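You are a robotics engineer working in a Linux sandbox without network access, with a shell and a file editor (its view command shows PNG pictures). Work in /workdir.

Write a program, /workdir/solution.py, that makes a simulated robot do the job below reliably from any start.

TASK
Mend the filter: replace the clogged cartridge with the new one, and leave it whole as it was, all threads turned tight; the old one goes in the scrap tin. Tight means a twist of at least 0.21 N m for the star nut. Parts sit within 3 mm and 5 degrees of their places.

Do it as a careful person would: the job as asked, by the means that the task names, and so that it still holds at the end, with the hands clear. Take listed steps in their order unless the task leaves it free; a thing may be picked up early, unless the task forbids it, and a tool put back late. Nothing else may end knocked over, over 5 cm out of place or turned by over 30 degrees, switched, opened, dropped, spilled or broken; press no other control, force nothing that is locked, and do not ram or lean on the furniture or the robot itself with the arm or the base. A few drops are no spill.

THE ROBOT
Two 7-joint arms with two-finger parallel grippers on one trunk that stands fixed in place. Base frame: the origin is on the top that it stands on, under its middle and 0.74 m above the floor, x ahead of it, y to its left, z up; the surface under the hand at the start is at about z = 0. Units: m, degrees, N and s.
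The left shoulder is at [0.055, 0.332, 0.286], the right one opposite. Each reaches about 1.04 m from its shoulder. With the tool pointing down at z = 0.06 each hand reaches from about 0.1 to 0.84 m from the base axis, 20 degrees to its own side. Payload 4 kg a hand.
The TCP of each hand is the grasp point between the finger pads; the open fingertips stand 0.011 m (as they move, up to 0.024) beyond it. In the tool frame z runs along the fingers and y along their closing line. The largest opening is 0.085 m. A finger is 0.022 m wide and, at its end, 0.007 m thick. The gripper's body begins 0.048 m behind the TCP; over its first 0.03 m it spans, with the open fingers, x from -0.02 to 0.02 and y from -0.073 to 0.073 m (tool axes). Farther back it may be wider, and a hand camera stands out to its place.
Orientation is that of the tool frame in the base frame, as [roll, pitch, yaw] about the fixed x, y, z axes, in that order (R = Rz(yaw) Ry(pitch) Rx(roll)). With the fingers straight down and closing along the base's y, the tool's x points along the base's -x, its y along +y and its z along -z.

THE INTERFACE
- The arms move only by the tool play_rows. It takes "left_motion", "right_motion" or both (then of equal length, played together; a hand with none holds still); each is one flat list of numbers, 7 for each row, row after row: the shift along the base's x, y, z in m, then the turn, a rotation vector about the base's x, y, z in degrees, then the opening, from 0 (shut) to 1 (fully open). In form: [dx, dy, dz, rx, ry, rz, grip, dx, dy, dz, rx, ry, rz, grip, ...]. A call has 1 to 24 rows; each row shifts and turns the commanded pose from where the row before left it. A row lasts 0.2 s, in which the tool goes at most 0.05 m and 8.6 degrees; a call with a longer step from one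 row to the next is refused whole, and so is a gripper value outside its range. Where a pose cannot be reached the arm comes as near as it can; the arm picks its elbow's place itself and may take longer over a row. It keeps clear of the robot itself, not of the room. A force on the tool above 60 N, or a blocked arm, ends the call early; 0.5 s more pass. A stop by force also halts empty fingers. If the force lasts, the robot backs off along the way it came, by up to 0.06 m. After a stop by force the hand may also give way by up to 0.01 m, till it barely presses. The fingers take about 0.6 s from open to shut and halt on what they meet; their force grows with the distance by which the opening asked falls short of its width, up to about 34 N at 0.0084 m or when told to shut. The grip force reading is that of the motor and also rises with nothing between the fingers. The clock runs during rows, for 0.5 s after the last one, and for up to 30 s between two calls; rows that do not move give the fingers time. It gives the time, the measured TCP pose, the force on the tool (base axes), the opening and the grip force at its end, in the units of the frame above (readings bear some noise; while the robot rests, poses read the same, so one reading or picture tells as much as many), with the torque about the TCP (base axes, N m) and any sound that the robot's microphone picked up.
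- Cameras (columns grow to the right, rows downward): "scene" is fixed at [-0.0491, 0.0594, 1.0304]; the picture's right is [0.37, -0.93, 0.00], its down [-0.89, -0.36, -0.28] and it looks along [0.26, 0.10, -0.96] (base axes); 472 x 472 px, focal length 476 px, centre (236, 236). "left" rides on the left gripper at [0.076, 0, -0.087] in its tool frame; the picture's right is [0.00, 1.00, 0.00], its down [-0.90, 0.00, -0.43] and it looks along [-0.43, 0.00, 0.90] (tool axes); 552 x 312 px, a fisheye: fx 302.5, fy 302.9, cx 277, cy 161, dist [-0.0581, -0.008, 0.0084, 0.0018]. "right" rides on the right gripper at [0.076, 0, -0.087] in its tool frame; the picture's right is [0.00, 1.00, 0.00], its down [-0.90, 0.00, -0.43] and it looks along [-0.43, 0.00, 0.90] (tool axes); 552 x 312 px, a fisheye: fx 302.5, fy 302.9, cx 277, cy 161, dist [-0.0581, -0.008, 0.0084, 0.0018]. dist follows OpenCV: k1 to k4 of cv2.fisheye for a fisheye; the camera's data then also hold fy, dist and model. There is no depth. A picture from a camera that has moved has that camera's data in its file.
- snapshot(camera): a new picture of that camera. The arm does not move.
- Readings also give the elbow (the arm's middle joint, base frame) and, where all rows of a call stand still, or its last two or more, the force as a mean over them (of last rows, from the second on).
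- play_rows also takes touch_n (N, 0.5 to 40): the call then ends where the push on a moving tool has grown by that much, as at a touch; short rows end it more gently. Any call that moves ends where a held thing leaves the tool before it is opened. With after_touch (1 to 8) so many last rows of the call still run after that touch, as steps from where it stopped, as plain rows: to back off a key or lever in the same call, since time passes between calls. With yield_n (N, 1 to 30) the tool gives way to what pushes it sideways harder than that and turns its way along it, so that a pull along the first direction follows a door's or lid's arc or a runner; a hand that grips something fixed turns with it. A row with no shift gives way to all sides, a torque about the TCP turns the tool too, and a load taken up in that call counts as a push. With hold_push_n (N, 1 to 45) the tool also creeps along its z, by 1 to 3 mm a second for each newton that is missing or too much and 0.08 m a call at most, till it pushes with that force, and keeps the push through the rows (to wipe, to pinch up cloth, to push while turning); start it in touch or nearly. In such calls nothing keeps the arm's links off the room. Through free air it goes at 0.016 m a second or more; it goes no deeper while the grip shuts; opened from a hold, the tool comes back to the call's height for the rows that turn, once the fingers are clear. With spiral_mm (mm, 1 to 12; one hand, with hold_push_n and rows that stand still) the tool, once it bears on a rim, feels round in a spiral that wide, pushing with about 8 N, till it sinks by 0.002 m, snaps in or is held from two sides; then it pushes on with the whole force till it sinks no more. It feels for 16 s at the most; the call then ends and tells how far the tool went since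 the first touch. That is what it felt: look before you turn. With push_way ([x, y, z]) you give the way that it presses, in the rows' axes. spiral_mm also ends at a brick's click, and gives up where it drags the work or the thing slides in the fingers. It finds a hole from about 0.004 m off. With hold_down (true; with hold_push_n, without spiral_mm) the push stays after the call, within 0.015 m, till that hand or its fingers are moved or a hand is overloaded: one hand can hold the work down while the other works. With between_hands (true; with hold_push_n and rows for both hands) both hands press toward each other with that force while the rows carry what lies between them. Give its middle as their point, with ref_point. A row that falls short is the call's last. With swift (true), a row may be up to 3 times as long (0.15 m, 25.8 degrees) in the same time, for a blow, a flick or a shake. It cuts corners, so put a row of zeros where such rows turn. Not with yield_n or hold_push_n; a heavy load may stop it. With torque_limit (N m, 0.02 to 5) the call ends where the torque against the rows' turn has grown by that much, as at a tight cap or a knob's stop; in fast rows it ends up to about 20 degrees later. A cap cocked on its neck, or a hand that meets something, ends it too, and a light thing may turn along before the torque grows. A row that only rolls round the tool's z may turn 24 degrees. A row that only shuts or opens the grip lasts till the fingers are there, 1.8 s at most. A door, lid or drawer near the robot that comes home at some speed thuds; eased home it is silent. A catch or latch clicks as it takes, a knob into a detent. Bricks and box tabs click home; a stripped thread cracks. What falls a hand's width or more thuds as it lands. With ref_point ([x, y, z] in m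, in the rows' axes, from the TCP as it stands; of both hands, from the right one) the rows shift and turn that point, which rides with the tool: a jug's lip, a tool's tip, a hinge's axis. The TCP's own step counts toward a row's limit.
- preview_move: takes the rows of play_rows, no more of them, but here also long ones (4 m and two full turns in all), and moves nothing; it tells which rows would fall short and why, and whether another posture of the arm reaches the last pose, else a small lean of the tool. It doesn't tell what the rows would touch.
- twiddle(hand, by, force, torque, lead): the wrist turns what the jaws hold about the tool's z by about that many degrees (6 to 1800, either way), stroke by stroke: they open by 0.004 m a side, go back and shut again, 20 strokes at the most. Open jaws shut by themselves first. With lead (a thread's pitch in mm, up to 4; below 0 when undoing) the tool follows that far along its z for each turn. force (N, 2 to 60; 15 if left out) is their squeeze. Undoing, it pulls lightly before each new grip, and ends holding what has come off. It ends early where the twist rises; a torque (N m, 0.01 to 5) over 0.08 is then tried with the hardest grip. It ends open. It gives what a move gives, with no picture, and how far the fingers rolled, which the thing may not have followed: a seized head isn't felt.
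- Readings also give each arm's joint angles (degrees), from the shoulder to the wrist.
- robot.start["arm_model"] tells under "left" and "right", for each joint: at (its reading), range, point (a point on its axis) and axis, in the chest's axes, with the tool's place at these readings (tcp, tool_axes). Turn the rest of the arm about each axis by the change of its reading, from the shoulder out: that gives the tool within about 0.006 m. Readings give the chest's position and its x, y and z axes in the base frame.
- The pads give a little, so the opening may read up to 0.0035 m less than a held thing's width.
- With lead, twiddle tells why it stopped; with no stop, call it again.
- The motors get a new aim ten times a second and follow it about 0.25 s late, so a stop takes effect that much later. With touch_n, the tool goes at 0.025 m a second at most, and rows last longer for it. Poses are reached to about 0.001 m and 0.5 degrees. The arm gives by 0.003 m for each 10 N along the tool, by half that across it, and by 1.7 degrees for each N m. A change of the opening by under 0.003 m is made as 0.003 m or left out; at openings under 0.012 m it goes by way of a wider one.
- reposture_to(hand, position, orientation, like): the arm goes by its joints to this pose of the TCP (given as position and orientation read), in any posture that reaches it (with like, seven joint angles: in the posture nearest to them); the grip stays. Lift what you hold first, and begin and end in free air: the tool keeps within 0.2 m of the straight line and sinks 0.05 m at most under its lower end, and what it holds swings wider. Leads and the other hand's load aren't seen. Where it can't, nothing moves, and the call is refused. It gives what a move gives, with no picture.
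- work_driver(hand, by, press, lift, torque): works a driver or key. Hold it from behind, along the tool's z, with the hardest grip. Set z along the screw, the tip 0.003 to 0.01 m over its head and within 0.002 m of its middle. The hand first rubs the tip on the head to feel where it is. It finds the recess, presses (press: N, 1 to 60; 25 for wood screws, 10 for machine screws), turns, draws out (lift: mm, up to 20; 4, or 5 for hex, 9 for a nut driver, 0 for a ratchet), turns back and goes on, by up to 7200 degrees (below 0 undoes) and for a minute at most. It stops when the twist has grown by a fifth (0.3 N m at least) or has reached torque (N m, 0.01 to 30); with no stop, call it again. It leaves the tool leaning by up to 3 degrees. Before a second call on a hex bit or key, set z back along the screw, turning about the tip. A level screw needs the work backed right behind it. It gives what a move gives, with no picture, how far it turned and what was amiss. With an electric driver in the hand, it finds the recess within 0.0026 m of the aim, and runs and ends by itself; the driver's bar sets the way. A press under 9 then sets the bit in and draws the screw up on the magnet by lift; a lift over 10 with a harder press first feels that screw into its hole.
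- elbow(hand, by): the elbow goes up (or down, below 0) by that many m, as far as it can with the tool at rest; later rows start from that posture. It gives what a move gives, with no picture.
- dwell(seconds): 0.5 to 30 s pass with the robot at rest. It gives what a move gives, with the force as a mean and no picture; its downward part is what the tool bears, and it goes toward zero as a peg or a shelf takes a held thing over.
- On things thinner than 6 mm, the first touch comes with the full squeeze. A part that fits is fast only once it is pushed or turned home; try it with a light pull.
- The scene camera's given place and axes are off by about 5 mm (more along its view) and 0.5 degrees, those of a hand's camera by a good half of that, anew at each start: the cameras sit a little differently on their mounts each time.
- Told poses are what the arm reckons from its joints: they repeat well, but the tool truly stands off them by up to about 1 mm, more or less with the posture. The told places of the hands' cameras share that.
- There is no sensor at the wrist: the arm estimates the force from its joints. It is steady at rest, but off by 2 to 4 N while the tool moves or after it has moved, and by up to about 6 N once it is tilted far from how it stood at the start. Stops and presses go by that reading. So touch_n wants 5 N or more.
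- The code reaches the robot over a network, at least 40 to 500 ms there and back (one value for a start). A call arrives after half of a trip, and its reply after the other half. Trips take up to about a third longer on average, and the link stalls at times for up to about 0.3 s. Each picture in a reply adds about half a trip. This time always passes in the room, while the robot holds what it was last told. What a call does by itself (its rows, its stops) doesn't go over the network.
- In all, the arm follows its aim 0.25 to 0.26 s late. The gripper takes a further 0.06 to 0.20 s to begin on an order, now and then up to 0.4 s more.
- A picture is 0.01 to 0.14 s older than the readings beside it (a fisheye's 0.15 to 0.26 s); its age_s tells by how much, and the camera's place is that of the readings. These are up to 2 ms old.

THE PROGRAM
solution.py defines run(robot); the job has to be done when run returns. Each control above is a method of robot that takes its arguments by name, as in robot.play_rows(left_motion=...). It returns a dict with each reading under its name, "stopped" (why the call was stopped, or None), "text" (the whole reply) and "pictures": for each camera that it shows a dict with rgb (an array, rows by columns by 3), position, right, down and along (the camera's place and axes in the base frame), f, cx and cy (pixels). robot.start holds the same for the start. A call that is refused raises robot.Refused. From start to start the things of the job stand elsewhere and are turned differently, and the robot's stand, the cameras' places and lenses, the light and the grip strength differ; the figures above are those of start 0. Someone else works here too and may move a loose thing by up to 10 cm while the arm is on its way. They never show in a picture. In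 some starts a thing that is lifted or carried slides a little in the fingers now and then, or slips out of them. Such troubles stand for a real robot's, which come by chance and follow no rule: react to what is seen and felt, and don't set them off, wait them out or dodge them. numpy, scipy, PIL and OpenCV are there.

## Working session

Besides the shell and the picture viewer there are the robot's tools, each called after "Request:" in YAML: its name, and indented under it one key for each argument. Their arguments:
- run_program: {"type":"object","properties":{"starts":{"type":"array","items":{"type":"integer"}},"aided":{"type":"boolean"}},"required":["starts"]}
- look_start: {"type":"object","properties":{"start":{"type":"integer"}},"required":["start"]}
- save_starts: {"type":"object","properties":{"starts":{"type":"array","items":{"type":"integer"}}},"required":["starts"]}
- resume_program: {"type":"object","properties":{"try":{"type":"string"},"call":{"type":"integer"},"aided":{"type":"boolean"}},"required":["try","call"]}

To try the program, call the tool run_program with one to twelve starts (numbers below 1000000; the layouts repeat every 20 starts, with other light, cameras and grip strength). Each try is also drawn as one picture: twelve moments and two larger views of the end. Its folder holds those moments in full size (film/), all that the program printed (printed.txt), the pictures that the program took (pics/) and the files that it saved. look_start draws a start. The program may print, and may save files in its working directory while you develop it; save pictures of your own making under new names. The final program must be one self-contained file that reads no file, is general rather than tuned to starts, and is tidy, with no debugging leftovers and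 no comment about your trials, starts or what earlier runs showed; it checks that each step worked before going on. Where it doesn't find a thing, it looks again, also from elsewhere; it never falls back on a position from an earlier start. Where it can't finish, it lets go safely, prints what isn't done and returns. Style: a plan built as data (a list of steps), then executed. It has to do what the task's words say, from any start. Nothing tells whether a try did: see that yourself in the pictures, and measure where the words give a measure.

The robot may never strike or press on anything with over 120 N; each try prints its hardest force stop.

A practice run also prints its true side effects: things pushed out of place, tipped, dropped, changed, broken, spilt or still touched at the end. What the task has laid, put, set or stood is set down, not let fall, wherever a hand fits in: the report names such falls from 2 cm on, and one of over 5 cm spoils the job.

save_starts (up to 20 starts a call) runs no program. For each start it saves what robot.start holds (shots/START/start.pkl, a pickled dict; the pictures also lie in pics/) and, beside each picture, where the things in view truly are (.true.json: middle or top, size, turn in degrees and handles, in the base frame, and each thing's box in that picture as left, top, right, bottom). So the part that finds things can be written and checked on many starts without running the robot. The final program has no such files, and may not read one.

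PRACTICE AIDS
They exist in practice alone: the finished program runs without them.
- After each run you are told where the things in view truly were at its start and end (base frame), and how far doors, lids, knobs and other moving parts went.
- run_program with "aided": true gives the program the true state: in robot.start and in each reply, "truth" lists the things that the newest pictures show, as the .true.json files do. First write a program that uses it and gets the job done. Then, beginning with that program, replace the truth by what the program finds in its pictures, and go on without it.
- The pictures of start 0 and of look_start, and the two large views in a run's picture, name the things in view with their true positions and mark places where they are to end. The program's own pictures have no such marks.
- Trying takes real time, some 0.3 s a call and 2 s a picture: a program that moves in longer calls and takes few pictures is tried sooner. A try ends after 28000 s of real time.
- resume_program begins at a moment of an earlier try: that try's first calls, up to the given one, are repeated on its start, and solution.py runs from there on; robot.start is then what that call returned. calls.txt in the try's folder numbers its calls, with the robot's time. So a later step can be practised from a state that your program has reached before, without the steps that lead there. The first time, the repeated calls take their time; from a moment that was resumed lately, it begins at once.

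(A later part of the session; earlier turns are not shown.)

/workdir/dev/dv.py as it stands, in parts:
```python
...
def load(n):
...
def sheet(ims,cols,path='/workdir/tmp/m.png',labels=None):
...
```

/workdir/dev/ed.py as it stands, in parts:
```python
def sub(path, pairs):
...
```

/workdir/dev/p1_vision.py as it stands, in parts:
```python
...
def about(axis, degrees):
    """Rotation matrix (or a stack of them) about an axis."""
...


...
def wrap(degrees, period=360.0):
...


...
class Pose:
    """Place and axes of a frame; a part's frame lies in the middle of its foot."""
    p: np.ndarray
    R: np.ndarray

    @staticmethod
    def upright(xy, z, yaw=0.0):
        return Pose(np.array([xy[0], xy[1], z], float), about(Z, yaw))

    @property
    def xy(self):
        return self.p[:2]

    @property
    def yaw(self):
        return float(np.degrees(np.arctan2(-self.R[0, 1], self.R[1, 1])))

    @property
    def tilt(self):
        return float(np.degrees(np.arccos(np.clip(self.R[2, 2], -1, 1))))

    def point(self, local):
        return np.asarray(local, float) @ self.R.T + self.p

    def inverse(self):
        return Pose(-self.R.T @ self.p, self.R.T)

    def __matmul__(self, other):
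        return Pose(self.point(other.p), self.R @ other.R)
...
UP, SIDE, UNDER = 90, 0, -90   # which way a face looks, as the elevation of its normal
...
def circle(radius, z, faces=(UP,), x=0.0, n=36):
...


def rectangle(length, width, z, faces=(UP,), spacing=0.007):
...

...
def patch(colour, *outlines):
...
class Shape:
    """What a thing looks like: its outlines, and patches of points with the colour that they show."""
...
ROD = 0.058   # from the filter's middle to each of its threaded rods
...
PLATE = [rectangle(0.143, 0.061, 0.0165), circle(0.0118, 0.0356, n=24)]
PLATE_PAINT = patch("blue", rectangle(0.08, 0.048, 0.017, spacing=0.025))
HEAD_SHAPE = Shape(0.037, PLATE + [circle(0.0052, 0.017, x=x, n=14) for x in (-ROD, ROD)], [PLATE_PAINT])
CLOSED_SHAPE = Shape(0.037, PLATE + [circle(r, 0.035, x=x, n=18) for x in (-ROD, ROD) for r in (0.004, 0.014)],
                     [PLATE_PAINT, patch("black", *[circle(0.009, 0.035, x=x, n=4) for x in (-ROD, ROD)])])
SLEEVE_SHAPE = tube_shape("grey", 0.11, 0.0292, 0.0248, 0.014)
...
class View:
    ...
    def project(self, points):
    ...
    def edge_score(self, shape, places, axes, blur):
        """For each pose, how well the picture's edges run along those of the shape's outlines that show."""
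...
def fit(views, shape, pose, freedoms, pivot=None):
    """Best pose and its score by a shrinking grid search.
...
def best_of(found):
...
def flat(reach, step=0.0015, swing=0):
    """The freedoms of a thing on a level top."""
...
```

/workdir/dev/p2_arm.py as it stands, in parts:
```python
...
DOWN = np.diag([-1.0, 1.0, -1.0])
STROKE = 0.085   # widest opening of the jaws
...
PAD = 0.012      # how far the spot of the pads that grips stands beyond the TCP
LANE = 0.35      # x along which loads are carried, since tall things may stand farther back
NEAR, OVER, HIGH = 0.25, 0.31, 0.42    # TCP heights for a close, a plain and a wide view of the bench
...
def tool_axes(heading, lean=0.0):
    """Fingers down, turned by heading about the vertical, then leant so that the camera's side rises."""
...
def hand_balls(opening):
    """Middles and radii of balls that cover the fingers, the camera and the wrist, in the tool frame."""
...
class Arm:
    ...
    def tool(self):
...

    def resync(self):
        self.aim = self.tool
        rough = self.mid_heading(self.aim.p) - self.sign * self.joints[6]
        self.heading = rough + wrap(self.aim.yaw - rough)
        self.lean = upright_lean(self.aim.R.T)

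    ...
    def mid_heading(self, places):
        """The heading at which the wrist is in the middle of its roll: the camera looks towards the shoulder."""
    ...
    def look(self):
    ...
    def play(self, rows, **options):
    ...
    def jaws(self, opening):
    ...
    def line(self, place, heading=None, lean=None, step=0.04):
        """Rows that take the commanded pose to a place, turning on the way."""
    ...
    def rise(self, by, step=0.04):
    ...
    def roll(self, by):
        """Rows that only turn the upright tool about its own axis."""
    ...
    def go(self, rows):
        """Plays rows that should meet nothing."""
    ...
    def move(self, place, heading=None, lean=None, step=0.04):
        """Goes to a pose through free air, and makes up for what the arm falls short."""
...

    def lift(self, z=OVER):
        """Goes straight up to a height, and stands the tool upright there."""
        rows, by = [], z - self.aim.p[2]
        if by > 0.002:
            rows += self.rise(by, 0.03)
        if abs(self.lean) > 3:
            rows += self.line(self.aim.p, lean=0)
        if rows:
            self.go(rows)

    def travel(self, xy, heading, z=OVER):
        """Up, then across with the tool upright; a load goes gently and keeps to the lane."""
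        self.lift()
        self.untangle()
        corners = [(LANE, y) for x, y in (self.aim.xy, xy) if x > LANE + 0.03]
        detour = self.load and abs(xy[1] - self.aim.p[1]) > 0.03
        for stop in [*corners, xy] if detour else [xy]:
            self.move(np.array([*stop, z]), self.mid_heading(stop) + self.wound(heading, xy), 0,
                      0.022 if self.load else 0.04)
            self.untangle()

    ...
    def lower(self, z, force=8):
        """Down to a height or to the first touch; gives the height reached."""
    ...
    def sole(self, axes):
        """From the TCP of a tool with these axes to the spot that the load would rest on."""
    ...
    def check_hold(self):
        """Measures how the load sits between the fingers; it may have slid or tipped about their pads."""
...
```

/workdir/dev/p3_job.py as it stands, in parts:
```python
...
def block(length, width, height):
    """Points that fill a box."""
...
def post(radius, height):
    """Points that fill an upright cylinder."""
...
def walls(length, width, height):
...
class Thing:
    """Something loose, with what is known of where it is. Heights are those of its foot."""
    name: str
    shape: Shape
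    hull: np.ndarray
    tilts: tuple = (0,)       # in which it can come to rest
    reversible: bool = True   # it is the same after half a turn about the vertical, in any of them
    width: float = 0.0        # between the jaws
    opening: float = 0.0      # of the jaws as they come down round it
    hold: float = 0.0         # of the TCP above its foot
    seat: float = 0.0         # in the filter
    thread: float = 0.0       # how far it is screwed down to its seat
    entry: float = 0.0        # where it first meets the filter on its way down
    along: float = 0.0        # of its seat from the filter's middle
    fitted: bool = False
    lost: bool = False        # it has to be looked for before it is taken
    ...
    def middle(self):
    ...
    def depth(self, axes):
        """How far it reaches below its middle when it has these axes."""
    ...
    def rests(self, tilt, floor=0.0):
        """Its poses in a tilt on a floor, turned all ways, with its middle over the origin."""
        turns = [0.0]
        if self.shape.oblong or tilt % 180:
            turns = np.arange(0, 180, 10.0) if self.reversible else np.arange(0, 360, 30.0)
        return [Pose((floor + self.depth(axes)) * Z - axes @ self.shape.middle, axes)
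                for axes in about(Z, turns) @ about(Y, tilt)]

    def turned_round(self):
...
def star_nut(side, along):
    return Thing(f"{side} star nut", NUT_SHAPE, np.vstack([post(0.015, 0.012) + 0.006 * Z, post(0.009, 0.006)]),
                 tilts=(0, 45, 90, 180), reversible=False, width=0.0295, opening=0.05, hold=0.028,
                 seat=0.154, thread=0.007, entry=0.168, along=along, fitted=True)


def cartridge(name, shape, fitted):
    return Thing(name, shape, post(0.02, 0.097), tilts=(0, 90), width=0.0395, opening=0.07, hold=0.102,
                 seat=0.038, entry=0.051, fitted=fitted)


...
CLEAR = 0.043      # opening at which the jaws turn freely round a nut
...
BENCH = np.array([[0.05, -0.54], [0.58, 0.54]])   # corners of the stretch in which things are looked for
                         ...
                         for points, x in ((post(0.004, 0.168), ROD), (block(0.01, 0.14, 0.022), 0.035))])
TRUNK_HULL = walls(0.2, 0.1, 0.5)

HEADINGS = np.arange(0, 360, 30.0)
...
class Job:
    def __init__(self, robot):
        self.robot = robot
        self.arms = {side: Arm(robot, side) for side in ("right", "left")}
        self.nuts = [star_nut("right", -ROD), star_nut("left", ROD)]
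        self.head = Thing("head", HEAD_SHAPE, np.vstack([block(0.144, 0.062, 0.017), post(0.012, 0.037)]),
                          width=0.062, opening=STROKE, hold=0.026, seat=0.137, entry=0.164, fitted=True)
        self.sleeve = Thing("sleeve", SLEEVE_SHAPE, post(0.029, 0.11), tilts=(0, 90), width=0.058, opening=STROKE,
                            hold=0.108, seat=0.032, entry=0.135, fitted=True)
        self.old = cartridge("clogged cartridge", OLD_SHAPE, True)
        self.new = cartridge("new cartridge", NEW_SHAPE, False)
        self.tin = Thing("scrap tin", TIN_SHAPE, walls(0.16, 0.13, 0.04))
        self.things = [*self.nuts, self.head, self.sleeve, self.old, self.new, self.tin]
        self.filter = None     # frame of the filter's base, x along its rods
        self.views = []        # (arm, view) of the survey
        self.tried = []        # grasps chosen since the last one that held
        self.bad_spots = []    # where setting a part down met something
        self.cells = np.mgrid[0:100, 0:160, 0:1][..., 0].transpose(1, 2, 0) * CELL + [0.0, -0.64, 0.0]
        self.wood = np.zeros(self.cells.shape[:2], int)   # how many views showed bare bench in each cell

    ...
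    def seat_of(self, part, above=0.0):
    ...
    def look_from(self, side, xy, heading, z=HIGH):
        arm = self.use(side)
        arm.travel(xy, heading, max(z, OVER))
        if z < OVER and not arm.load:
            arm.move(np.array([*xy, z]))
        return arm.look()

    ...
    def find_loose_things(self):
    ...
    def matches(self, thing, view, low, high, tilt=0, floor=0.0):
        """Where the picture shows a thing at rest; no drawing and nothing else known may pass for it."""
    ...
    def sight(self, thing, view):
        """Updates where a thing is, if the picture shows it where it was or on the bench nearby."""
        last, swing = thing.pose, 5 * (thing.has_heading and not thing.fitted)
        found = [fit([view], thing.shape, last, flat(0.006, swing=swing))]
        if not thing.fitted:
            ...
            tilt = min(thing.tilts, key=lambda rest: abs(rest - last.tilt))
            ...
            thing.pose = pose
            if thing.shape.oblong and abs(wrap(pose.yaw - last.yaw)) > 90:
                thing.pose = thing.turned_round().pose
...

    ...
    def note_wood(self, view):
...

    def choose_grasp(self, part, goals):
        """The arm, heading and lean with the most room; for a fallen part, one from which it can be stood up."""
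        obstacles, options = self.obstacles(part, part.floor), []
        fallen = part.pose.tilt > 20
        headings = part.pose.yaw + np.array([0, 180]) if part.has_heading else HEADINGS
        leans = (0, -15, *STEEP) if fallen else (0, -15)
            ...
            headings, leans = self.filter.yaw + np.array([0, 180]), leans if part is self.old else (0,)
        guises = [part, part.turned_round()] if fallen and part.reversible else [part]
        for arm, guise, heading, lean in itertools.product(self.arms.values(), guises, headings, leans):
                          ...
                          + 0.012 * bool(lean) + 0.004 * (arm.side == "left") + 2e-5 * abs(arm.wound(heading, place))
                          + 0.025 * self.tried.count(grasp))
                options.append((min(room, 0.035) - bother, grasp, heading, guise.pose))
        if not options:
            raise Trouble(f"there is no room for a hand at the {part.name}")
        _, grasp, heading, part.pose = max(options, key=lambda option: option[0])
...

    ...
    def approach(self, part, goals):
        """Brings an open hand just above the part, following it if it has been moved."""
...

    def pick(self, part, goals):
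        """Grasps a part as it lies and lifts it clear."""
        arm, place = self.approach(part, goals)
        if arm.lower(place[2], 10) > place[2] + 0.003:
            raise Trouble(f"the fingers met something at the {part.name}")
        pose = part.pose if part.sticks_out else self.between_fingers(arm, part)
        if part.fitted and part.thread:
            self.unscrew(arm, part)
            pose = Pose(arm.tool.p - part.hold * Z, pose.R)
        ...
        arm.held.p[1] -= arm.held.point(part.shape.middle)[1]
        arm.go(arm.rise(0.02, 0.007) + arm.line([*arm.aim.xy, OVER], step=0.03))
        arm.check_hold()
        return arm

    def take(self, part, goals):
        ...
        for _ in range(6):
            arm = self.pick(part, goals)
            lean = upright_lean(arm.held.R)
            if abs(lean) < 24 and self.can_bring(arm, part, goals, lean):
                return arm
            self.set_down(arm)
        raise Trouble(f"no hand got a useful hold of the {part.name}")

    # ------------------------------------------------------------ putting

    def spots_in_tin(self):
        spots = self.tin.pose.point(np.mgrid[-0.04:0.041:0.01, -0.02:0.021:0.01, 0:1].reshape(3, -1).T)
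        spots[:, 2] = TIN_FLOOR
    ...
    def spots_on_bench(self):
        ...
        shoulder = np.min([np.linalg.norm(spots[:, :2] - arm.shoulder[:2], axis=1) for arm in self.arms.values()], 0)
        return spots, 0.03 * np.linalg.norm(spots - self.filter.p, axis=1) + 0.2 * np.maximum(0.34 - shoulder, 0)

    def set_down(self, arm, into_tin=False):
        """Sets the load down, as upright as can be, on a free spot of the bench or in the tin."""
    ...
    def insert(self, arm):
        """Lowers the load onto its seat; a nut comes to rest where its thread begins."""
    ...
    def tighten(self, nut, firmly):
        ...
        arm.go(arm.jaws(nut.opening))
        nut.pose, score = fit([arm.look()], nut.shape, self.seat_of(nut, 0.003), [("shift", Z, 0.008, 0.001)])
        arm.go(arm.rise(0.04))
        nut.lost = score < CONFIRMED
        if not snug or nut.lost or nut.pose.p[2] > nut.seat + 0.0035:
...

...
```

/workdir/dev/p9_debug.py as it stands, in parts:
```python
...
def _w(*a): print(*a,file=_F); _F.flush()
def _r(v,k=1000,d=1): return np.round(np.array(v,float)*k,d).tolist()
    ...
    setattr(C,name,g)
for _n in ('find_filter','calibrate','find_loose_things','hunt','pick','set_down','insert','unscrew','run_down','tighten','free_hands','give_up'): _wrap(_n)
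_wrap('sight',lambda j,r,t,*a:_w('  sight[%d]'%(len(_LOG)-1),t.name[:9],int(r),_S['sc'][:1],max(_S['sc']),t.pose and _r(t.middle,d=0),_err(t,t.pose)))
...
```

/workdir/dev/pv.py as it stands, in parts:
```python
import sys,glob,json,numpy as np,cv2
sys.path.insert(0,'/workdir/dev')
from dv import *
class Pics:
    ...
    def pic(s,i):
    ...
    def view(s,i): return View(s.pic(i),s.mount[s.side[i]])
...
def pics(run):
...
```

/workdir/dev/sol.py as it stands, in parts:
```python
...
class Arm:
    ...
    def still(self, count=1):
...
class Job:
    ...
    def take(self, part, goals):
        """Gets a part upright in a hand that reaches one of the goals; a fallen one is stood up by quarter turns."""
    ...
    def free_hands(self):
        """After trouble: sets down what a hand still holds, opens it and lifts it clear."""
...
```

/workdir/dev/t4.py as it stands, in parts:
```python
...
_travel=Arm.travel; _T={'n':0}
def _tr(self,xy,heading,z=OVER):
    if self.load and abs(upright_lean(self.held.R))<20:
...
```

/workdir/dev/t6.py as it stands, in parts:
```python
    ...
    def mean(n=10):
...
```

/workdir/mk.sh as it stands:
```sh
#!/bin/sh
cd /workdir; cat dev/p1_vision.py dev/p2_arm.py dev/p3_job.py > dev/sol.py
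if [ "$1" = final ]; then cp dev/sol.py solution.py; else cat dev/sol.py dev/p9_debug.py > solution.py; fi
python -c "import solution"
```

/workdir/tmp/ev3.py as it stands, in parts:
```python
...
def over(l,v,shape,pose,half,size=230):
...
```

View /workdir/tmp/m.png

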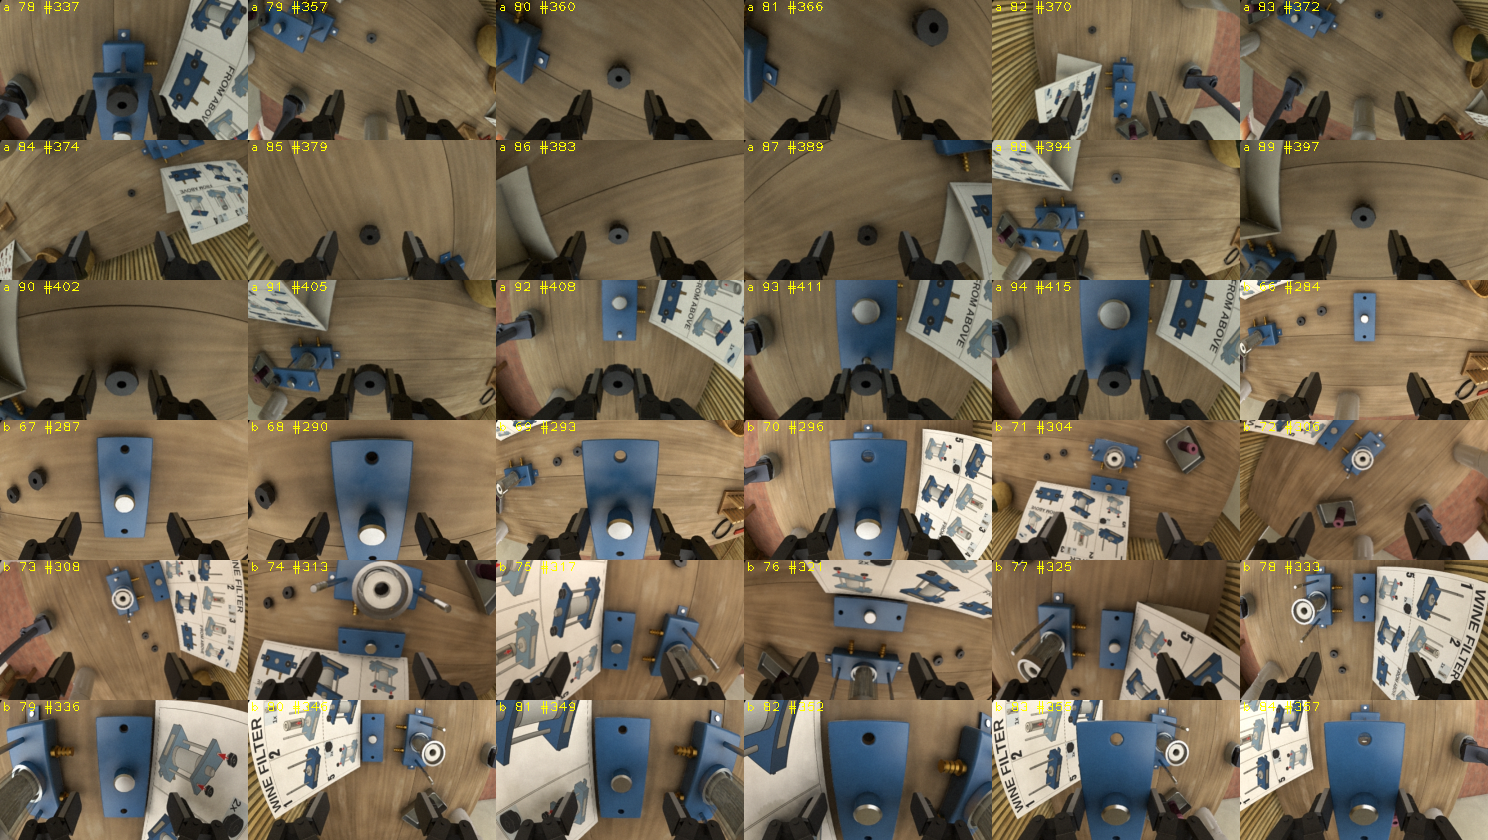

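```bash
cd /workdir; cat > tmp/e5.py <<'E'
import sys; sys.path.insert(0,'/workdir/dev')
from pv import *
p=pics('030_start126'); V=[p.view(i) for i in (41,42,43,44)]
def shape(r,zd,zp=0.0005):
    return Shape(0.037,[rectangle(0.143,0.061,zp,(UNDER,)),circle(r,zd,(UNDER,))]+[circle(0.0052,0,(UNDER,),x=x,n=14) for x in (-ROD,ROD)],[patch("blue",rectangle(0.08,0.052,0,(UNDER,),spacing=0.025))])
pose=Pose(np.array([0.503,-0.511,0.037]),about(Z,-115)@about(Y,180))
for yaw in (-115,115):
    q=Pose(pose.p,about(Z,yaw)@about(Y,180)); print(yaw,fit(V,shape(0.0245,0),q,flat(0.006,0.002,6))[1])
pose,sc=fit(V,shape(0.0245,0),pose,flat(0.004,0.002,4)+[("shift",Z,0.004,0.002)]); print(pose.p,pose.yaw,sc)
for zd in (0.001,0,-0.001,-0.002,-0.003,-0.005):
    print(zd,[round(float(np.mean([v.edge_score(Shape(0.037,[circle(r,zd,(UNDER,))],[]),pose.p[None],pose.R[None],0.8)[0] for v in V])),2) for r in np.arange(0.021,0.0271,0.0005)])
ims=[]
for i,v in zip((41,42,43,44),V):
    im=cv2.resize((255*(p.pic(i)['rgb']/255.)**0.7).astype(np.uint8),None,fx=3,fy=3,interpolation=cv2.INTER_CUBIC); im=cv2.copyMakeBorder(im,300,300,300,300,0)
    c=(v.project(pose.p)*3).astype(int)+300; ims.append(im[c[1]-240:c[1]+240,c[0]-280:c[0]+280])
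sheet(ims,2)
E
python tmp/e5.py
```

```text
-115 0.5705418357511842
115 0.26651880808133066
[ 0.5  -0.51  0.03] -115.0 0.7135972149029046
0.001 [0.37, 0.42, 0.47, 0.51, 0.53, 0.54, 0.55, 0.54, 0.5, 0.43, 0.34, 0.26, 0.19]
0 [0.39, 0.46, 0.52, 0.55, 0.55, 0.56, 0.56, 0.55, 0.5, 0.43, 0.34, 0.24, 0.16]
-0.001 [0.43, 0.51, 0.56, 0.59, 0.58, 0.56, 0.55, 0.54, 0.5, 0.42, 0.33, 0.23, 0.14]
-0.002 [0.47, 0.55, 0.61, 0.62, 0.6, 0.55, 0.53, 0.52, 0.48, 0.41, 0.31, 0.21, 0.13]
-0.003 [0.5, 0.59, 0.64, 0.64, 0.61, 0.54, 0.5, 0.49, 0.46, 0.39, 0.3, 0.2, 0.12]
-0.005 [0.55, 0.63, 0.66, 0.66, 0.6, 0.5, 0.44, 0.42, 0.4, 0.35, 0.27, 0.2, 0.15]
```

View /workdir/tmp/m.png

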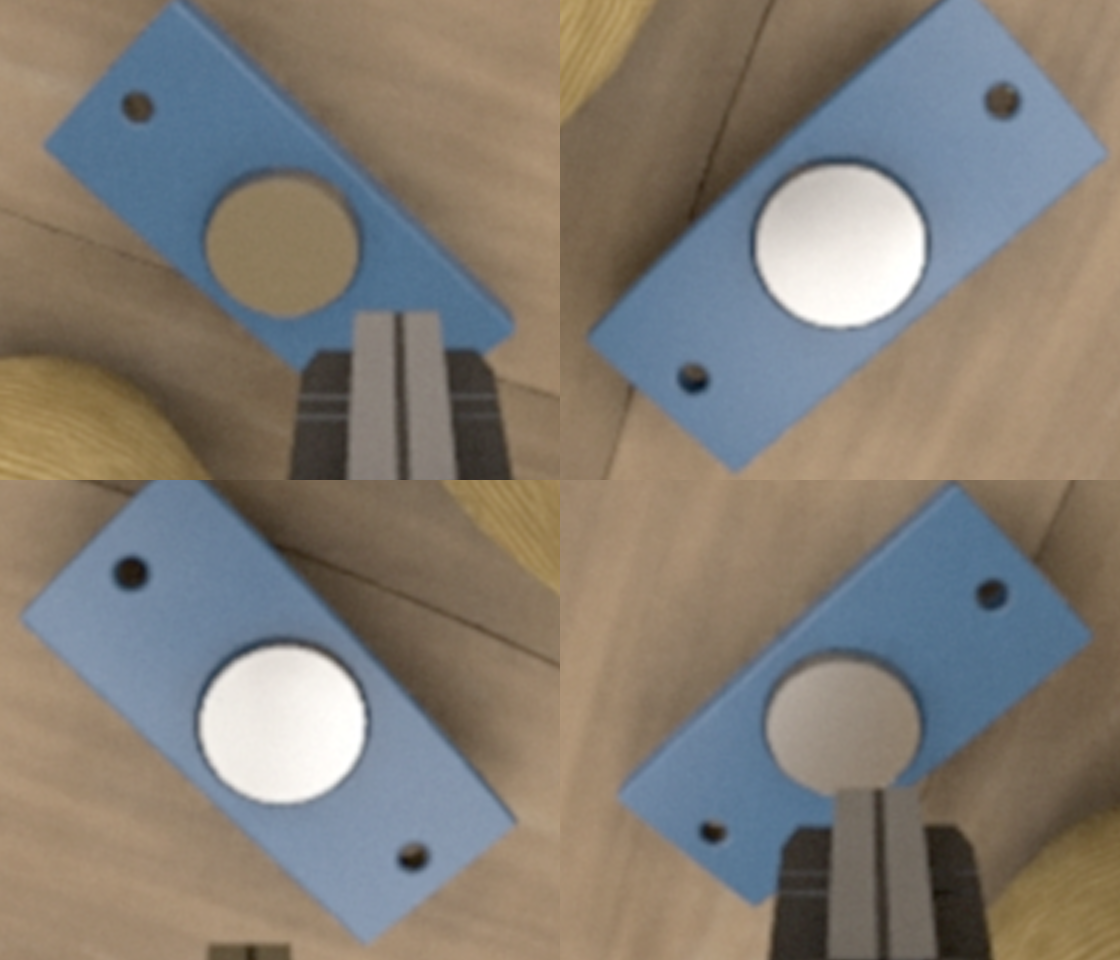

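```bash
cd /workdir; for d in runs/0*; do if ! grep -q "DROP" $d/solution.py 2>/dev/null; then if grep -q -e "slipped" $d/printed.txt $d/log.txt 2>/dev/null; then echo "$(basename $d): $(cat $d/printed.txt | grep slipped | cut -d: -f1 | tr '\n' ';') -> $(tail -1 $d/printed.txt | cut -c1-40)"; fi; fi; done; echo; for d in runs/0*; do if ! grep -q "DROP" $d/solution.py 2>/dev/null && grep -q -e mended -e "Not done" $d/printed.txt; then echo $(basename $d | cut -c1-3); fi; done | uniq -c | tr '\n' ' '
```

```text
014_start35: fit the sleeve;fit the sleeve; -> Not done: tighten the left star nut; tig
017_start43: fit the head; -> The filter is mended.
017_start44: fit the new cartridge; -> Not done: fit the new cartridge; fit the
017_start46: take the right star nut off; -> Not done: tighten the right star nut; ti
025_start74: put the clogged cartridge in the scrap tin;put the clogged cartridge in the scrap tin; -> Not done: put the clogged cartridge in t
025_start76: take the sleeve off; -> The filter is mended.
030_start122: fit the head; -> The filter is mended.
030_start124: fit the head; -> The filter is mended.
030_start126: take the head off; -> Not done: take the head off; take the sl
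030_start129: put the clogged cartridge in the scrap tin; -> The filter is mended.

      3 012       4 014      12 017       8 025      10 030 
```

```bash
cd /workdir; for d in runs/02[4-7]_*; do if grep -q DROP $d/log.txt 2>/dev/null; then awk -v n=$(basename $d) '/^DROP/{d=$0; k=1} k&&/examine/{e=$0} k&&/grasp|give_up/{print n, d, "|", e; k=0; e=""}' $d/log.txt; fi; done | sed 's/examine//; s/_start/ /; s/DROP//' | cut -c1-170; echo; grep -h release runs/025_*/log.txt | awk '{print $2,$3}' | tr '\n' ' '
```

```text
024 62  ('right star nut', 'off') | 
024 62  ('sleeve', 'off') | 
024 65  ('right star nut', 'off') | 
024 65  ('sleeve', 'off') | 
024 65  ('new cartridge', 'on') | 
024 66  ('right star nut', 'off') | 
024 66  ('sleeve', 'off') | 
024 66  ('new cartridge', 'on') | 
024 67  ('right star nut', 'off') | 
024 67  ('sleeve', 'off') | 
024 69  ('right star nut', 'off') | 
024 70  ('right star nut', 'off') | 
024 70  ('sleeve', 'off') | 
026 80  ('sleeve', 'off') |   [57] [429.0, 279.0, 29.0] 0.62 [431.0, 278.0, 29.0] err [-2.0, -1.0, -0.0] tilt 90/90
026 80  ('new cartridge', 'on') |   [74] [263.0, -171.0, 20.0] 0.81 [262.0, -170.0, 20.0] err [-2.0, -1.0, -0.0] tilt 90/90
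026 81  ('sleeve', 'off') |   [46] [279.0, 77.0, 29.0] 0.60 [288.0, 86.0, 29.0] err [2.0, 0.0, -0.0] tilt 90/90
026 81  ('new cartridge', 'on') |   [182] [388.0, -163.0, 20.0] 0.85 [387.0, -163.0, 20.0] err [0.0, 0.0, -0.0] tilt 90/90
026 81  ('left star nut', 'on') |   [221] [437.0, -305.0, 9.0] 0.92 [437.0, -308.0, 9.0] tilt ?/180
026 83  ('sleeve', 'off') |   [46] [142.0, -83.0, 29.0] 0.67 [142.0, -83.0, 29.0] err [1.0, -1.0, -0.0] tilt 90/90
026 83  ('new cartridge', 'on') |   [64] [159.0, -227.0, 20.0] 0.85 [159.0, -225.0, 20.0] err [0.0, -2.0, -0.0] tilt 90/90
026 83  ('left star nut', 'on') |   [273] [376.0, -328.0, 9.0] 0.91 [377.0, -325.0, 9.0] tilt ?/0
026 84  ('sleeve', 'off') |   [46] [138.0, -36.0, 29.0] 0.60 [136.0, -33.0, 29.0] err [-0.0, -0.0, -0.0] tilt 90/90
026 84  ('new cartridge', 'on') |   [68] [385.0, 142.0, 20.0] 0.83 [387.0, 141.0, 20.0] err [-1.0, -1.0, -0.0] tilt 90/90
026 84  ('left star nut', 'on') |   [127] [382.0, 174.0, 9.0] 0.86 [382.0, 174.0, 9.0] err [-0.0, -2.0, 0.0] tilt 180/180
026 85  ('sleeve', 'off') |   [45] [258.0, -213.0, 29.0] 0.65 [255.0, -214.0, 29.0] err [-1.0, 0.0, -0.0] tilt 90/90
026 85  ('new cartridge', 'on') |   [62] [296.0, -64.0, 20.0] 0.84 [295.0, -63.0, 20.0] err [0.0, 1.0, -0.0] tilt 90/90
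026 85  ('left star nut', 'on') |   [106] [590.0, -289.0, 9.0] 0.86 [590.0, -290.0, 9.0] tilt ?/0
026 88  ('sleeve', 'off') |   [47] [361.0, 169.0, 29.0] 0.68 [361.0, 168.0, 29.0] err [-0.0, -2.0, -0.0] tilt 90/90
026 88  ('new cartridge', 'on') |   [63] [185.0, -127.0, 20.0] 0.82 [184.0, -128.0, 20.0] err [-0.0, -1.0, -0.0] tilt 90/90
026 92  ('sleeve', 'off') |   [45] [58.0, -186.0, 29.0] 0.65 [56.0, -186.0, 29.0] err [-0.0, -1.0, -0.0] tilt 90/90
026 94  ('sleeve', 'off') |   [134] [285.0, 304.0, 29.0] 0.45 [255.0, 316.0, 29.0] err [-30.0, 74.0, -22.0] tilt 111/90
027 100  ('clogged cartridge', 'off') |   [54] [234.0, 320.0, 20.0] 0.86 [234.0, 321.0, 24.0] err [0.0, -2.0, 0.0] tilt 90/90
027 100  ('sleeve', 'on') |   [199] [292.0, 333.0, 55.0] 0.29 [289.0, 333.0, 55.0] err [-420.0, 503.0, 28.0] tilt 91/0
027 102  ('clogged cartridge', 'off') |   [53] [350.0, 152.0, 20.0] 0.77 [349.0, 152.0, 20.0] err [1.0, 1.0, -0.0] tilt 90/90
027 102  ('sleeve', 'on') |   [94] [484.0, 159.0, 29.0] 0.60 [485.0, 158.0, 29.0] err [1.0, 0.0, -0.0] tilt 90/90
027 102  ('right star nut', 'on') |   [145] [492.0, -308.0, 9.0] 0.86 [493.0, -308.0, 9.0] tilt ?/180
027 106  ('clogged cartridge', 'off') |   [52] [150.0, 158.0, 20.0] 0.80 [149.0, 156.0, 20.0] err [-0.0, 1.0, -0.0] tilt 90/90
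027 106  ('sleeve', 'on') |   [80] [158.0, 38.0, 29.0] 0.67 [158.0, 38.0, 29.0] err [1.0, 1.0, -0.0] tilt 90/90
027 106  ('right star nut', 'on') |   [138] [360.0, -107.0, 9.0] 0.70 [359.0, -107.0, 9.0] err [-0.0, 0.0, -4.0] tilt 162/0
027 107  ('clogged cartridge', 'off') |   [54] [316.0, 311.0, 48.0] 0.93 [315.0, 310.0, 53.0] err [1.0, 2.0, -0.0] tilt 0/0
027 107  ('sleeve', 'on') |   [72] [489.0, -217.0, 29.0] 0.69 [488.0, -217.0, 29.0] err [1.0, -0.0, -0.0] tilt 90/90
027 107  ('right star nut', 'on') |   [109] [368.0, -50.0, 9.0] 0.89 [367.0, -50.0, 9.0] tilt ?/180
027 109  ('clogged cartridge', 'off') |   [54] [318.0, 281.0, 48.0] 0.98 [319.0, 281.0, 48.0] err [1.0, 0.0, -1.0] tilt 0/0
027 109  ('sleeve', 'on') |   [77] [111.0, 106.0, 29.0] 0.69 [110.0, 106.0, 29.0] err [-1.0, 0.0, -0.0] tilt 90/90
027 109  ('right star nut', 'on') |   [125] [401.0, -91.0, 9.0] 0.94 [401.0, -91.0, 9.0] err [1.0, 1.0, 0.0] tilt 180/180
027 110  ('clogged cartridge', 'off') |   [54] [318.0, 271.0, 20.0] 0.85 [320.0, 264.0, 39.0] err [-0.0, -2.0, -2.0] tilt 112/67
027 110  ('sleeve', 'on') |   [70] [142.0, 183.0, 29.0] 0.67 [144.0, 183.0, 29.0] err [-1.0, -3.0, -0.0] tilt 90/90
027 110  ('right star nut', 'on') |   [269] [568.0, 168.0, 15.0] 0.16 [599.0, 198.0, 15.0] err [254.0, 256.0, -26.0] tilt 180/90
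027 112  ('clogged cartridge', 'off') |   [54] [238.0, 335.0, 20.0] 0.89 [238.0, 336.0, 23.0] err [2.0, -1.0, -1.0] tilt 90/90
027 112  ('sleeve', 'on') |   [71] [206.0, -246.0, 29.0] 0.67 [204.0, -245.0, 29.0] err [0.0, -1.0, -0.0] tilt 90/90
027 112  ('right star nut', 'on') |   [109] [116.0, -283.0, 9.0] 0.80 [118.0, -283.0, 9.0] err [1.0, 0.0, 0.0] tilt 180/180
027 114  ('clogged cartridge', 'off') |   [59] [186.0, 129.0, 20.0] 0.83 [186.0, 129.0, 20.0] err [-1.0, -0.0, -0.0] tilt 90/90
027 114  ('sleeve', 'on') |   [224] [281.0, 285.0, 55.0] 0.49 [298.0, 269.0, 55.0] err [294.0, 137.0, 26.0] tilt 90/0

[420.0, 80.0, [220.0, 5.0, [395.0, -420.0, [370.0, 180.0, [230.0, 154.0, [270.0, 30.0, [420.0, 5.0, [245.0, 155.0, [370.0, -420.0, [424.0, 157.0, [445.0, 80.0, [345.0, 130.0, [420.0, 180.0, [245.0, 105.0, [495.0, 5.0, [445.0, 280.0, [445.0, 280.0, [495.0, 55.0, [495.0, 30.0, [495.0, 30.0, [495.0, 30.0, [495.0, 30.0, [495.0, 30.0, [495.0, 30.0, [495.0, 30.0, [495.0, 30.0, [495.0, 30.0, [495.0, 30.0, [495.0, 30.0, [495.0, 30.0, [495.0, 30.0, [495.0, 30.0, [495.0, 30.0, [495.0, 30.0, [495.0, 30.0, [495.0, 30.0, [495.0, 30.0, [395.0, -370.0, [470.0, -395.0, [370.0, -220.0, [395.0, 180.0, [272.0, 121.0, [370.0, -195.0, [370.0, 180.0, [420.0, -345.0, [220.0, 5.0, [220.0, 5.0, [467.0, 314.0, [395.0, 155.0, [395.0, -320.0, [470.0, -420.0, [370.0, -220.0, [247.0, 168.0, [395.0, -220.0, [445.0, -320.0, [370.0, -420.0, [220.0, -20.0, [390.0, 400.0, [370.0, -95.0, [220.0, -20.0, [395.0, -220.0, [420.0, -345.0, [399.0, 409.0, 
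```

```bash
cd /workdir; for p in 1_vision 2_arm 3_job; do cp dev/p$p.py dev/v4_p$p.py; done
cat > tmp/e6.py <<'E'
import sys; sys.path.insert(0,'/workdir/dev')
from ed import *
J='dev/p3_job.py'; A='dev/p2_arm.py'; V='dev/p1_vision.py'
sub(V,[('''        return float(np.degrees(np.arctan2(-self.R[0, 1], self.R[1, 1])))
''','''        x, y, _ = self.R.T
        ahead = np.cross(y, Z) if abs(y[2]) < 0.9 else x
        return float(np.degrees(np.arctan2(ahead[1], ahead[0])))
'''),
('''PLATE_PAINT = patch("blue", rectangle(0.08, 0.048, 0.017, spacing=0.025))
HEAD_SHAPE = Shape(0.037, PLATE + [circle(0.0052, 0.017, x=x, n=14) for x in (-ROD, ROD)], [PLATE_PAINT])
''','''UNDERSIDE = [rectangle(0.143, 0.061, 0.0055, (UNDER,)), circle(0.0223, 0.0, (UNDER,))]
HOLES = [circle(0.0052, z, (face,), x, 14) for z, face in ((0.017, UP), (0.005, UNDER)) for x in (-ROD, ROD)]
PLATE_PAINT = patch("blue", rectangle(0.08, 0.048, 0.017, spacing=0.025),
                    rectangle(0.08, 0.054, 0.005, (UNDER,), spacing=0.025))
HEAD_SHAPE = Shape(0.037, PLATE + UNDERSIDE + HOLES, [PLATE_PAINT])
''')])
sub(A,[('''LANE = 0.35      # x along''','''CLEARANCE = 0.2  # height at which a load's sole passes over the filter
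LANE = 0.35      # x along'''),
('''    def lift(self, z=OVER):
        """Goes straight up to a height, and stands the tool upright there."""
        rows, by = [], z - self.aim.p[2]
''','''    def lift(self, z=None):
        """Goes straight up to a height, or to the one for going across, and stands the tool upright there."""
        rows, by = [], (z or self.cruise) - self.aim.p[2]
'''),
('''    def travel(self, xy, heading, z=OVER):
''','''    def travel(self, xy, heading, z=None):
'''),
('''            self.move(np.array([*stop, z]), self.mid''','''            self.move(np.array([*stop, z or self.cruise]), self.mid'''),
('''    def resync(self):
''','''    @property
    def cruise(self):
        """The TCP's height for going across; a load goes no higher than it must."""
        if not self.load or self.load.sticks_out:
            return OVER
        return min(CLEARANCE - self.sole(DOWN)[2], OVER)

    def resync(self):
''')])
sub(J,[('''    reversible: bool = True   # it is the same after half a turn about the vertical, in any of them
''','''    two_ended: bool = False   # it is the same either way up
'''),
('''    @property
    def has_heading(self):
''','''    @property
    def top(self):
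        return self.middle[2] + self.depth(-self.pose.R)

    @property
    def overturned(self):
        """Whether it is a plate that lies on its back or its side, and has to be rolled over."""
        return self.shape.oblong and self.pose.tilt > 60

    @property
    def has_heading(self):
'''),
('''        turns = [0.0]
        if self.shape.oblong or tilt % 180:
            turns = np.arange(0, 180, 10.0) if self.reversible else np.arange(0, 360, 30.0)
        return [Pose((floor + self.depth(axes)) * Z - axes @ self.shape.middle, axes)
                for axes in about(Z, turns) @ about(Y, tilt)]
''','''        turns = [0.0]
        if self.shape.oblong or tilt % 180:
            turns = np.arange(0, 360 if tilt % 180 and not self.two_ended else 180, 30.0 if self.thread else 10.0)
        return [Pose((floor + self.depth(axes)) * Z - axes @ self.shape.middle, axes)
                for axes in about(Z, turns) @ about(X if self.shape.oblong else Y, tilt)]
'''),
('''tilts=(0, 45, 90, 180), reversible=False, width''','''tilts=(0, 45, 90, 180), width'''),
('''post(0.02, 0.097), tilts=(0, 90), width=0.0395, opening=0.07, hold=0.102,
                 seat=0.038,''','''post(0.02, 0.097), tilts=(0, 90), two_ended=True, width=0.0395, opening=0.07,
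                 hold=0.102, seat=0.038,'''),
('''        self.head = Thing("head", HEAD_SHAPE, np.vstack([block(0.144, 0.062, 0.017), post(0.012, 0.037)]),
                          width=0.062, opening=STROKE, hold=0.026, seat=0.137, entry=0.164, fitted=True)
        self.sleeve = Thing("sleeve", SLEEVE_SHAPE, post(0.029, 0.11), tilts=(0, 90), width=0.058, opening=STROKE,
                            hold=0.108, seat=0.032, entry=0.135, fitted=True)
''','''        self.head = Thing("head", HEAD_SHAPE, HEAD_HULL, tilts=(0, 90, 133, 180), width=0.062, opening=STROKE,
                          hold=0.026, seat=0.137, entry=0.164, fitted=True)
        self.sleeve = Thing("sleeve", SLEEVE_SHAPE, post(0.029, 0.11), tilts=(0, 90), two_ended=True, width=0.058,
                            opening=STROKE, hold=0.108, seat=0.032, entry=0.135, fitted=True)
'''),
('''TRUNK_HULL = walls(0.2, 0.1, 0.5)
''','''HEAD_HULL = np.vstack([post(0.0225, 0.005), block(0.144, 0.062, 0.012) + 0.005 * Z, post(0.012, 0.037)])
TRUNK_HULL = walls(0.2, 0.1, 0.5)
ROLL_OVER = [(0.0, 0.0), (0.012, 0.0), (0.04, 0.047), (0.085, 0.062), (0.11, 0.062)]   # sideways, and least height
'''),
('''            if thing.shape.oblong and abs(wrap(pose.yaw - last.yaw)) > 90:''','''            if thing.shape.oblong and pose.tilt < 20 and abs(wrap(pose.yaw - last.yaw)) > 90:'''),
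('''    def choose_grasp(self, part, goals):
''','''    def rolling_path(self, arm, part, heading):
        """The TCP places by which one pad of the open jaws rolls a plate over; none where it has no room to."""
        way, obstacles = tool_axes(heading)[:, 1], self.obstacles(part)
        path = np.array([[*(part.middle + aside * way)[:2], max(z, part.top - 0.013)] for aside, z in ROLL_OVER])
        landing = Pose.upright(part.middle + 0.085 * way, 0.0, heading).point(part.hull)
        room = min(self.room(arm, obstacles, path, heading, 0, hand_balls(STROKE)).min(),
                   obstacles.query(landing)[0].min())
        return list(path) if room > 0.004 and part.pose.R[:, 2] @ way < 0.3 else []

    def choose_grasp(self, part, goals):
'''),
('''        fallen = part.pose.tilt > 20
''','''        fallen = part.pose.tilt > 20 and not part.overturned
'''),
('''if fallen and part.reversible else''','''if fallen and part.two_ended else'''),
('''                          + 0.025 * self.tried.count(grasp))
''','''                          + 0.025 * self.tried.count(grasp))
                if part.overturned and not lean and self.rolling_path(arm, part, heading):
                    bother -= 0.1
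'''),
('''    def pick(self, part, goals):
        """Grasps a part as it lies and lifts it clear."""
        arm, place = self.approach(part, goals)
        if''','''    @staticmethod
    def roll_over(arm, part, path):
        if arm.lower(path[0][2], 10) < path[0][2] + 0.003:
            arm.play([row for place in path[1:] for row in arm.line(place, step=0.005)], touch_n=20)
        part.pose, part.lost = Pose.upright(arm.tool.xy, 0.0, part.pose.yaw), True
        arm.go(arm.rise(0.04, 0.015))

    def pick(self, arm, part, place):
        """Grasps a part as it lies and lifts it clear."""
        if'''),
('''        arm.go(arm.rise(0.02, 0.007) + arm.line([*arm.aim.xy, OVER], step=0.03))
        arm.check_hold()
        return arm
''','''        arm.go(arm.rise(0.02, 0.007) + arm.line([*arm.aim.xy, max(arm.cruise, arm.aim.p[2])], step=0.03))
        arm.check_hold()
'''),
('''            arm = self.pick(part, goals)
            lean =''','''            arm, place = self.approach(part, goals)
            if part.overturned and (path := self.rolling_path(arm, part, arm.heading)):
                self.roll_over(arm, part, path)
                continue
            self.pick(arm, part, place)
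            lean ='''),
('''        arm.travel(xy, heading, max(z, OVER))
        if z < OVER and not arm.load:
            arm.move(np.array([*xy, z]))
''','''        arm.travel(xy, heading, max(z, OVER))
        if z < OVER and not arm.load:
            arm.move(np.array([*xy, z]))
'''),
('''        nut.pose, score = fit([arm.look()], nut.shape, self.seat_of(nut, 0.003), [("shift", Z, 0.008, 0.001)])
        arm.go(arm.rise(0.04))
''','''        views = [arm.look()]
        arm.go(arm.roll(180 * np.sign(arm.mid_heading(place) - arm.heading)))
        views.append(arm.look())
        nut.pose, score = fit(views, nut.shape, self.seat_of(nut, 0.003), flat(0.003) + [("shift", Z, 0.008, 0.001)])
        arm.go(arm.rise(0.04))
'''),
('''                self.set_down(arm)
            elif arm.aim.p[2] < OVER - 0.005:
                arm.go(arm.jaws(max(arm.width + 0.012, CLEAR)) + arm.rise(0.03, 0.015))
                arm.lift()
''','''                self.set_down(arm)
            if arm.aim.p[2] < OVER - 0.005:
                arm.go(arm.jaws(max(arm.width + 0.012, CLEAR)) + arm.rise(0.03, 0.015))
                arm.lift()
            if arm.width < STROKE - 0.005:
                arm.go(arm.jaws(STROKE))
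'''),
('0.03 * np.linalg.norm(spots - self.filter.p, axis=1)','0.05 * np.linalg.norm(spots - self.filter.p, axis=1)'),
])
sub('dev/t4.py',[('def _tr(self,xy,heading,z=OVER)','def _tr(self,xy,heading,z=None)')])
sub('dev/p9_debug.py',[("'hunt','pick',","'hunt','take','roll_over',")])
E
python tmp/e6.py; ./mk.sh; awk 'length>120{print FILENAME": "FNR": "length}' dev/sol.py
cat > tmp/e7.py <<'E'
import sys; sys.path.insert(0,'/workdir/dev')
from pv import *
import time
class R: 
    start={f'{s}_{k}':v for s in('left','right') for k,v in (('position',[.37,0,.4]),('orientation',[180,0,180]),('width',.085),('joint angles',[0]*7))}
p=pics('030_start126'); j=Job(R); j.filter=p.filter
for s in p.mount: j.arms[s].mount=p.mount[s]
for i in range(16): j.note_wood(p.view(i))
j.views=[(j.arms[p.side[i]],p.view(i)) for i in range(4)]
for t in j.things:
    if t.fitted: t.pose=j.seat_of(t)
j.find_loose_things()
for n,xy in zip(j.nuts,[(0.369,-0.195),(0.446,-0.244)]): n.pose=Pose.upright(xy,0); n.fitted=False
j.head.fitted=False; j.head.lost=True; j.head.pose=Pose.upright((0.35,-0.327),0,90)
import base64,zlib
st=dict(filter=(j.filter.p.tolist(),j.filter.R.tolist()),mount={s:m.tolist() for s,m in p.mount.items()},wood=np.minimum(j.wood,9).tolist(),things=[(t.pose.p.tolist(),t.pose.R.tolist(),t.fitted,t.lost) for t in j.things])
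open('/workdir/tmp/st126.py','w').write('\nSTATE=%r\n'%base64.b64encode(zlib.compress(json.dumps(st).encode())).decode())
for i in (34,35,38,41,42,43,44):
    t=time.time(); v=p.view(i); out=[]
    for tilt in j.head.tilts:
        q,sc=best_of(j.matches(j.head,v,*BENCH,tilt)); out.append((tilt,round(sc,2),q and np.round(q.point(HEAD_SHAPE.middle)*1000).tolist()))
    print(i,out,round(time.time()-t,1))
j.head.pose=j.head.rests(180)[0]; j.head.pose=Pose(np.array([0.503,-0.511,0.037]),about(Z,-115)@about(X,180))
for h in (-115,65): print(h,j.rolling_path(j.arms['right'],j.head,h))
print(j.choose_grasp.__name__, j.head.pose.yaw, j.head.top)
E
python tmp/e7.py
```

```text
34 [(0, 0.51, [510.0, -514.0, 18.0]), (90, 0.35, [530.0, -523.0, 31.0]), (133, 0.6, [513.0, -515.0, 22.0]), (180, 0.65, [504.0, -511.0, 19.0])] 2.6
35 [(0, 0.23, [415.0, -56.0, 19.0]), (90, 0.22, [486.0, -509.0, 31.0]), (133, 0.24, [336.0, -89.0, 22.0]), (180, 0.24, [416.0, -67.0, 18.0])] 2.2
38 [(0, 0.21, [408.0, -9.0, 18.0]), (90, 0.2, [325.0, -106.0, 31.0]), (133, 0.28, [486.0, -28.0, 22.0]), (180, 0.18, [345.0, -95.0, 19.0])] 1.9
41 [(0, 0.43, [512.0, -517.0, 18.0]), (90, 0.35, [487.0, -507.0, 31.0]), (133, 0.5, [511.0, -515.0, 22.0]), (180, 0.62, [502.0, -511.0, 18.0])] 3.3
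42 [(0, 0.44, [503.0, -505.0, 18.0]), (90, 0.22, [484.0, -464.0, 31.0]), (133, 0.56, [493.0, -507.0, 22.0]), (180, 0.85, [503.0, -512.0, 18.0])] 3.1
43 [(0, 0.46, [497.0, -520.0, 18.0]), (90, 0.21, [471.0, -529.0, 31.0]), (133, 0.53, [492.0, -508.0, 22.0]), (180, 0.86, [503.0, -512.0, 19.0])] 3.6
44 [(0, 0.41, [500.0, -522.0, 18.0]), (90, 0.33, [490.0, -502.0, 31.0]), (133, 0.51, [511.0, -516.0, 22.0]), (180, 0.69, [503.0, -512.0, 18.0])] 2.2
-115 []
65 [array([ 0.5 , -0.51,  0.02]), array([ 0.49, -0.51,  0.02]), array([ 0.47, -0.49,  0.05]), array([ 0.43, -0.48,  0.06]), array([ 0.4 , -0.46,  0.06])]
choose_grasp 65.0 0.037000000000000005
```

```bash
cd /workdir; cat > dev/t8.py <<'E'


# resumed from a saved state: recover the head, then drop it again and again
import json,zlib,base64
def _restore(j):
    s=json.loads(zlib.decompress(base64.b64decode(STATE))); j.filter=Pose(*map(np.array,s['filter'])); j.wood=np.array(s['wood'])
    for k,m in s['mount'].items(): j.arms[k].mount=np.array(m)
    for t,(p,R,f,l) in zip(j.things,s['things']): t.pose=Pose(np.array(p),np.array(R)); t.fitted=f; t.lost=l
def _true(j,a):
    a.look(); return [(_r(t['centre'],d=0),t['tilt'],t['yaw']) for t in _S['truth'] if t['name']=='filter head']
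def _attempt(j,f):
    for k in range(4):
        try: j.free_hands(); return f()
        except Trouble: pass
def _run(robot):
    j=Job(robot); _restore(j); rng=np.random.default_rng(SEED); goals=j.seat_of(j.head).p[None]
    for k in range(N):
        a=_attempt(j,lambda:j.take(j.head,goals))
        if a is None: _w('FAILED'); return
        _w('RECOVERED',k)
        if k==N-1: break
        try:
            xy=(rng.uniform(0.25,0.33),rng.choice([-0.42,-0.45]) if a.side=='right' else 0.35); a.travel(xy,a.mid_heading(xy)+rng.uniform(-30,30),0.31)
            a.move(np.array([*xy,rng.uniform(0.12,0.16)]),lean=-50); a.aim=a.tool
            ax=a.aim.R[:,1]; a.play([[0,0,0,*(-8*ax),a.grip]]*int(rng.integers(6,9))+a.still(1)); a.resync()
            _w('DROP'); a.play(a.jaws(STROKE)+a.still(3))
        except Trouble: pass
        a.resync(); a.lift(0.31); _w('LANDED',_true(j,a))
E
./mk.sh; (cat dev/sol.py dev/p9_debug.py tmp/st126.py; echo "SEED=1; N=1"; cat dev/t8.py) > solution.py; python -c "import solution"
```

```text
(no output)
```

Request:
resume_program:
  try: "030_start126"
  call: 204
  aided: true

```text
start 126: the program ran to its end; ended at 1385 s after 332 calls; force stops 0; side effects: flt head is still touched; picture: runs/031_start126/film.png
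truly, at the start (base frame, m): new cartridge middle [0.357, -0.335, 0.049], turned 169.0 degrees; clear sleeve middle [0.36, 0.0, 0.087], turned -90.0 degrees; filter head middle [0.36, 0.0, 0.155], turned -90.0 degrees; star nut middle [0.36, 0.058, 0.163], turned -90.0 degrees; star nut middle [0.36, -0.058, 0.163], turned -90.0 degrees; clogged cartridge middle [0.36, 0.0, 0.087], turned -90.0 degrees; flt scrap top [0.344, 0.192, 0.004], turned -77.0 degrees; scrap tin middle [0.344, 0.192, 0.02], turned -77.0 degrees
truly, at the end (base frame, m): new cartridge middle [0.357, -0.335, 0.049], turned 169.0 degrees; clear sleeve middle [0.36, 0.0, 0.087], turned -90.0 degrees; filter head middle [0.364, -0.445, 0.023], turned -114.0 degrees; star nut middle [0.446, -0.244, 0.009], turned -56.0 degrees; star nut middle [0.369, -0.195, 0.009], turned -29.0 degrees; clogged cartridge middle [0.36, 0.0, 0.087], turned -90.0 degrees; flt scrap top [0.344, 0.192, 0.004], turned -77.0 degrees; straw wine flask middle [0.641, -0.56, 0.158], turned 120.0 degrees; basket middle [0.62, -0.78, 0.036], turned 90.0 degrees; stave middle [0.266, -0.86, 0.061], turned -90.0 degrees; stave middle [0.194, -0.86, 0.061], turned -90.0 degrees
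```

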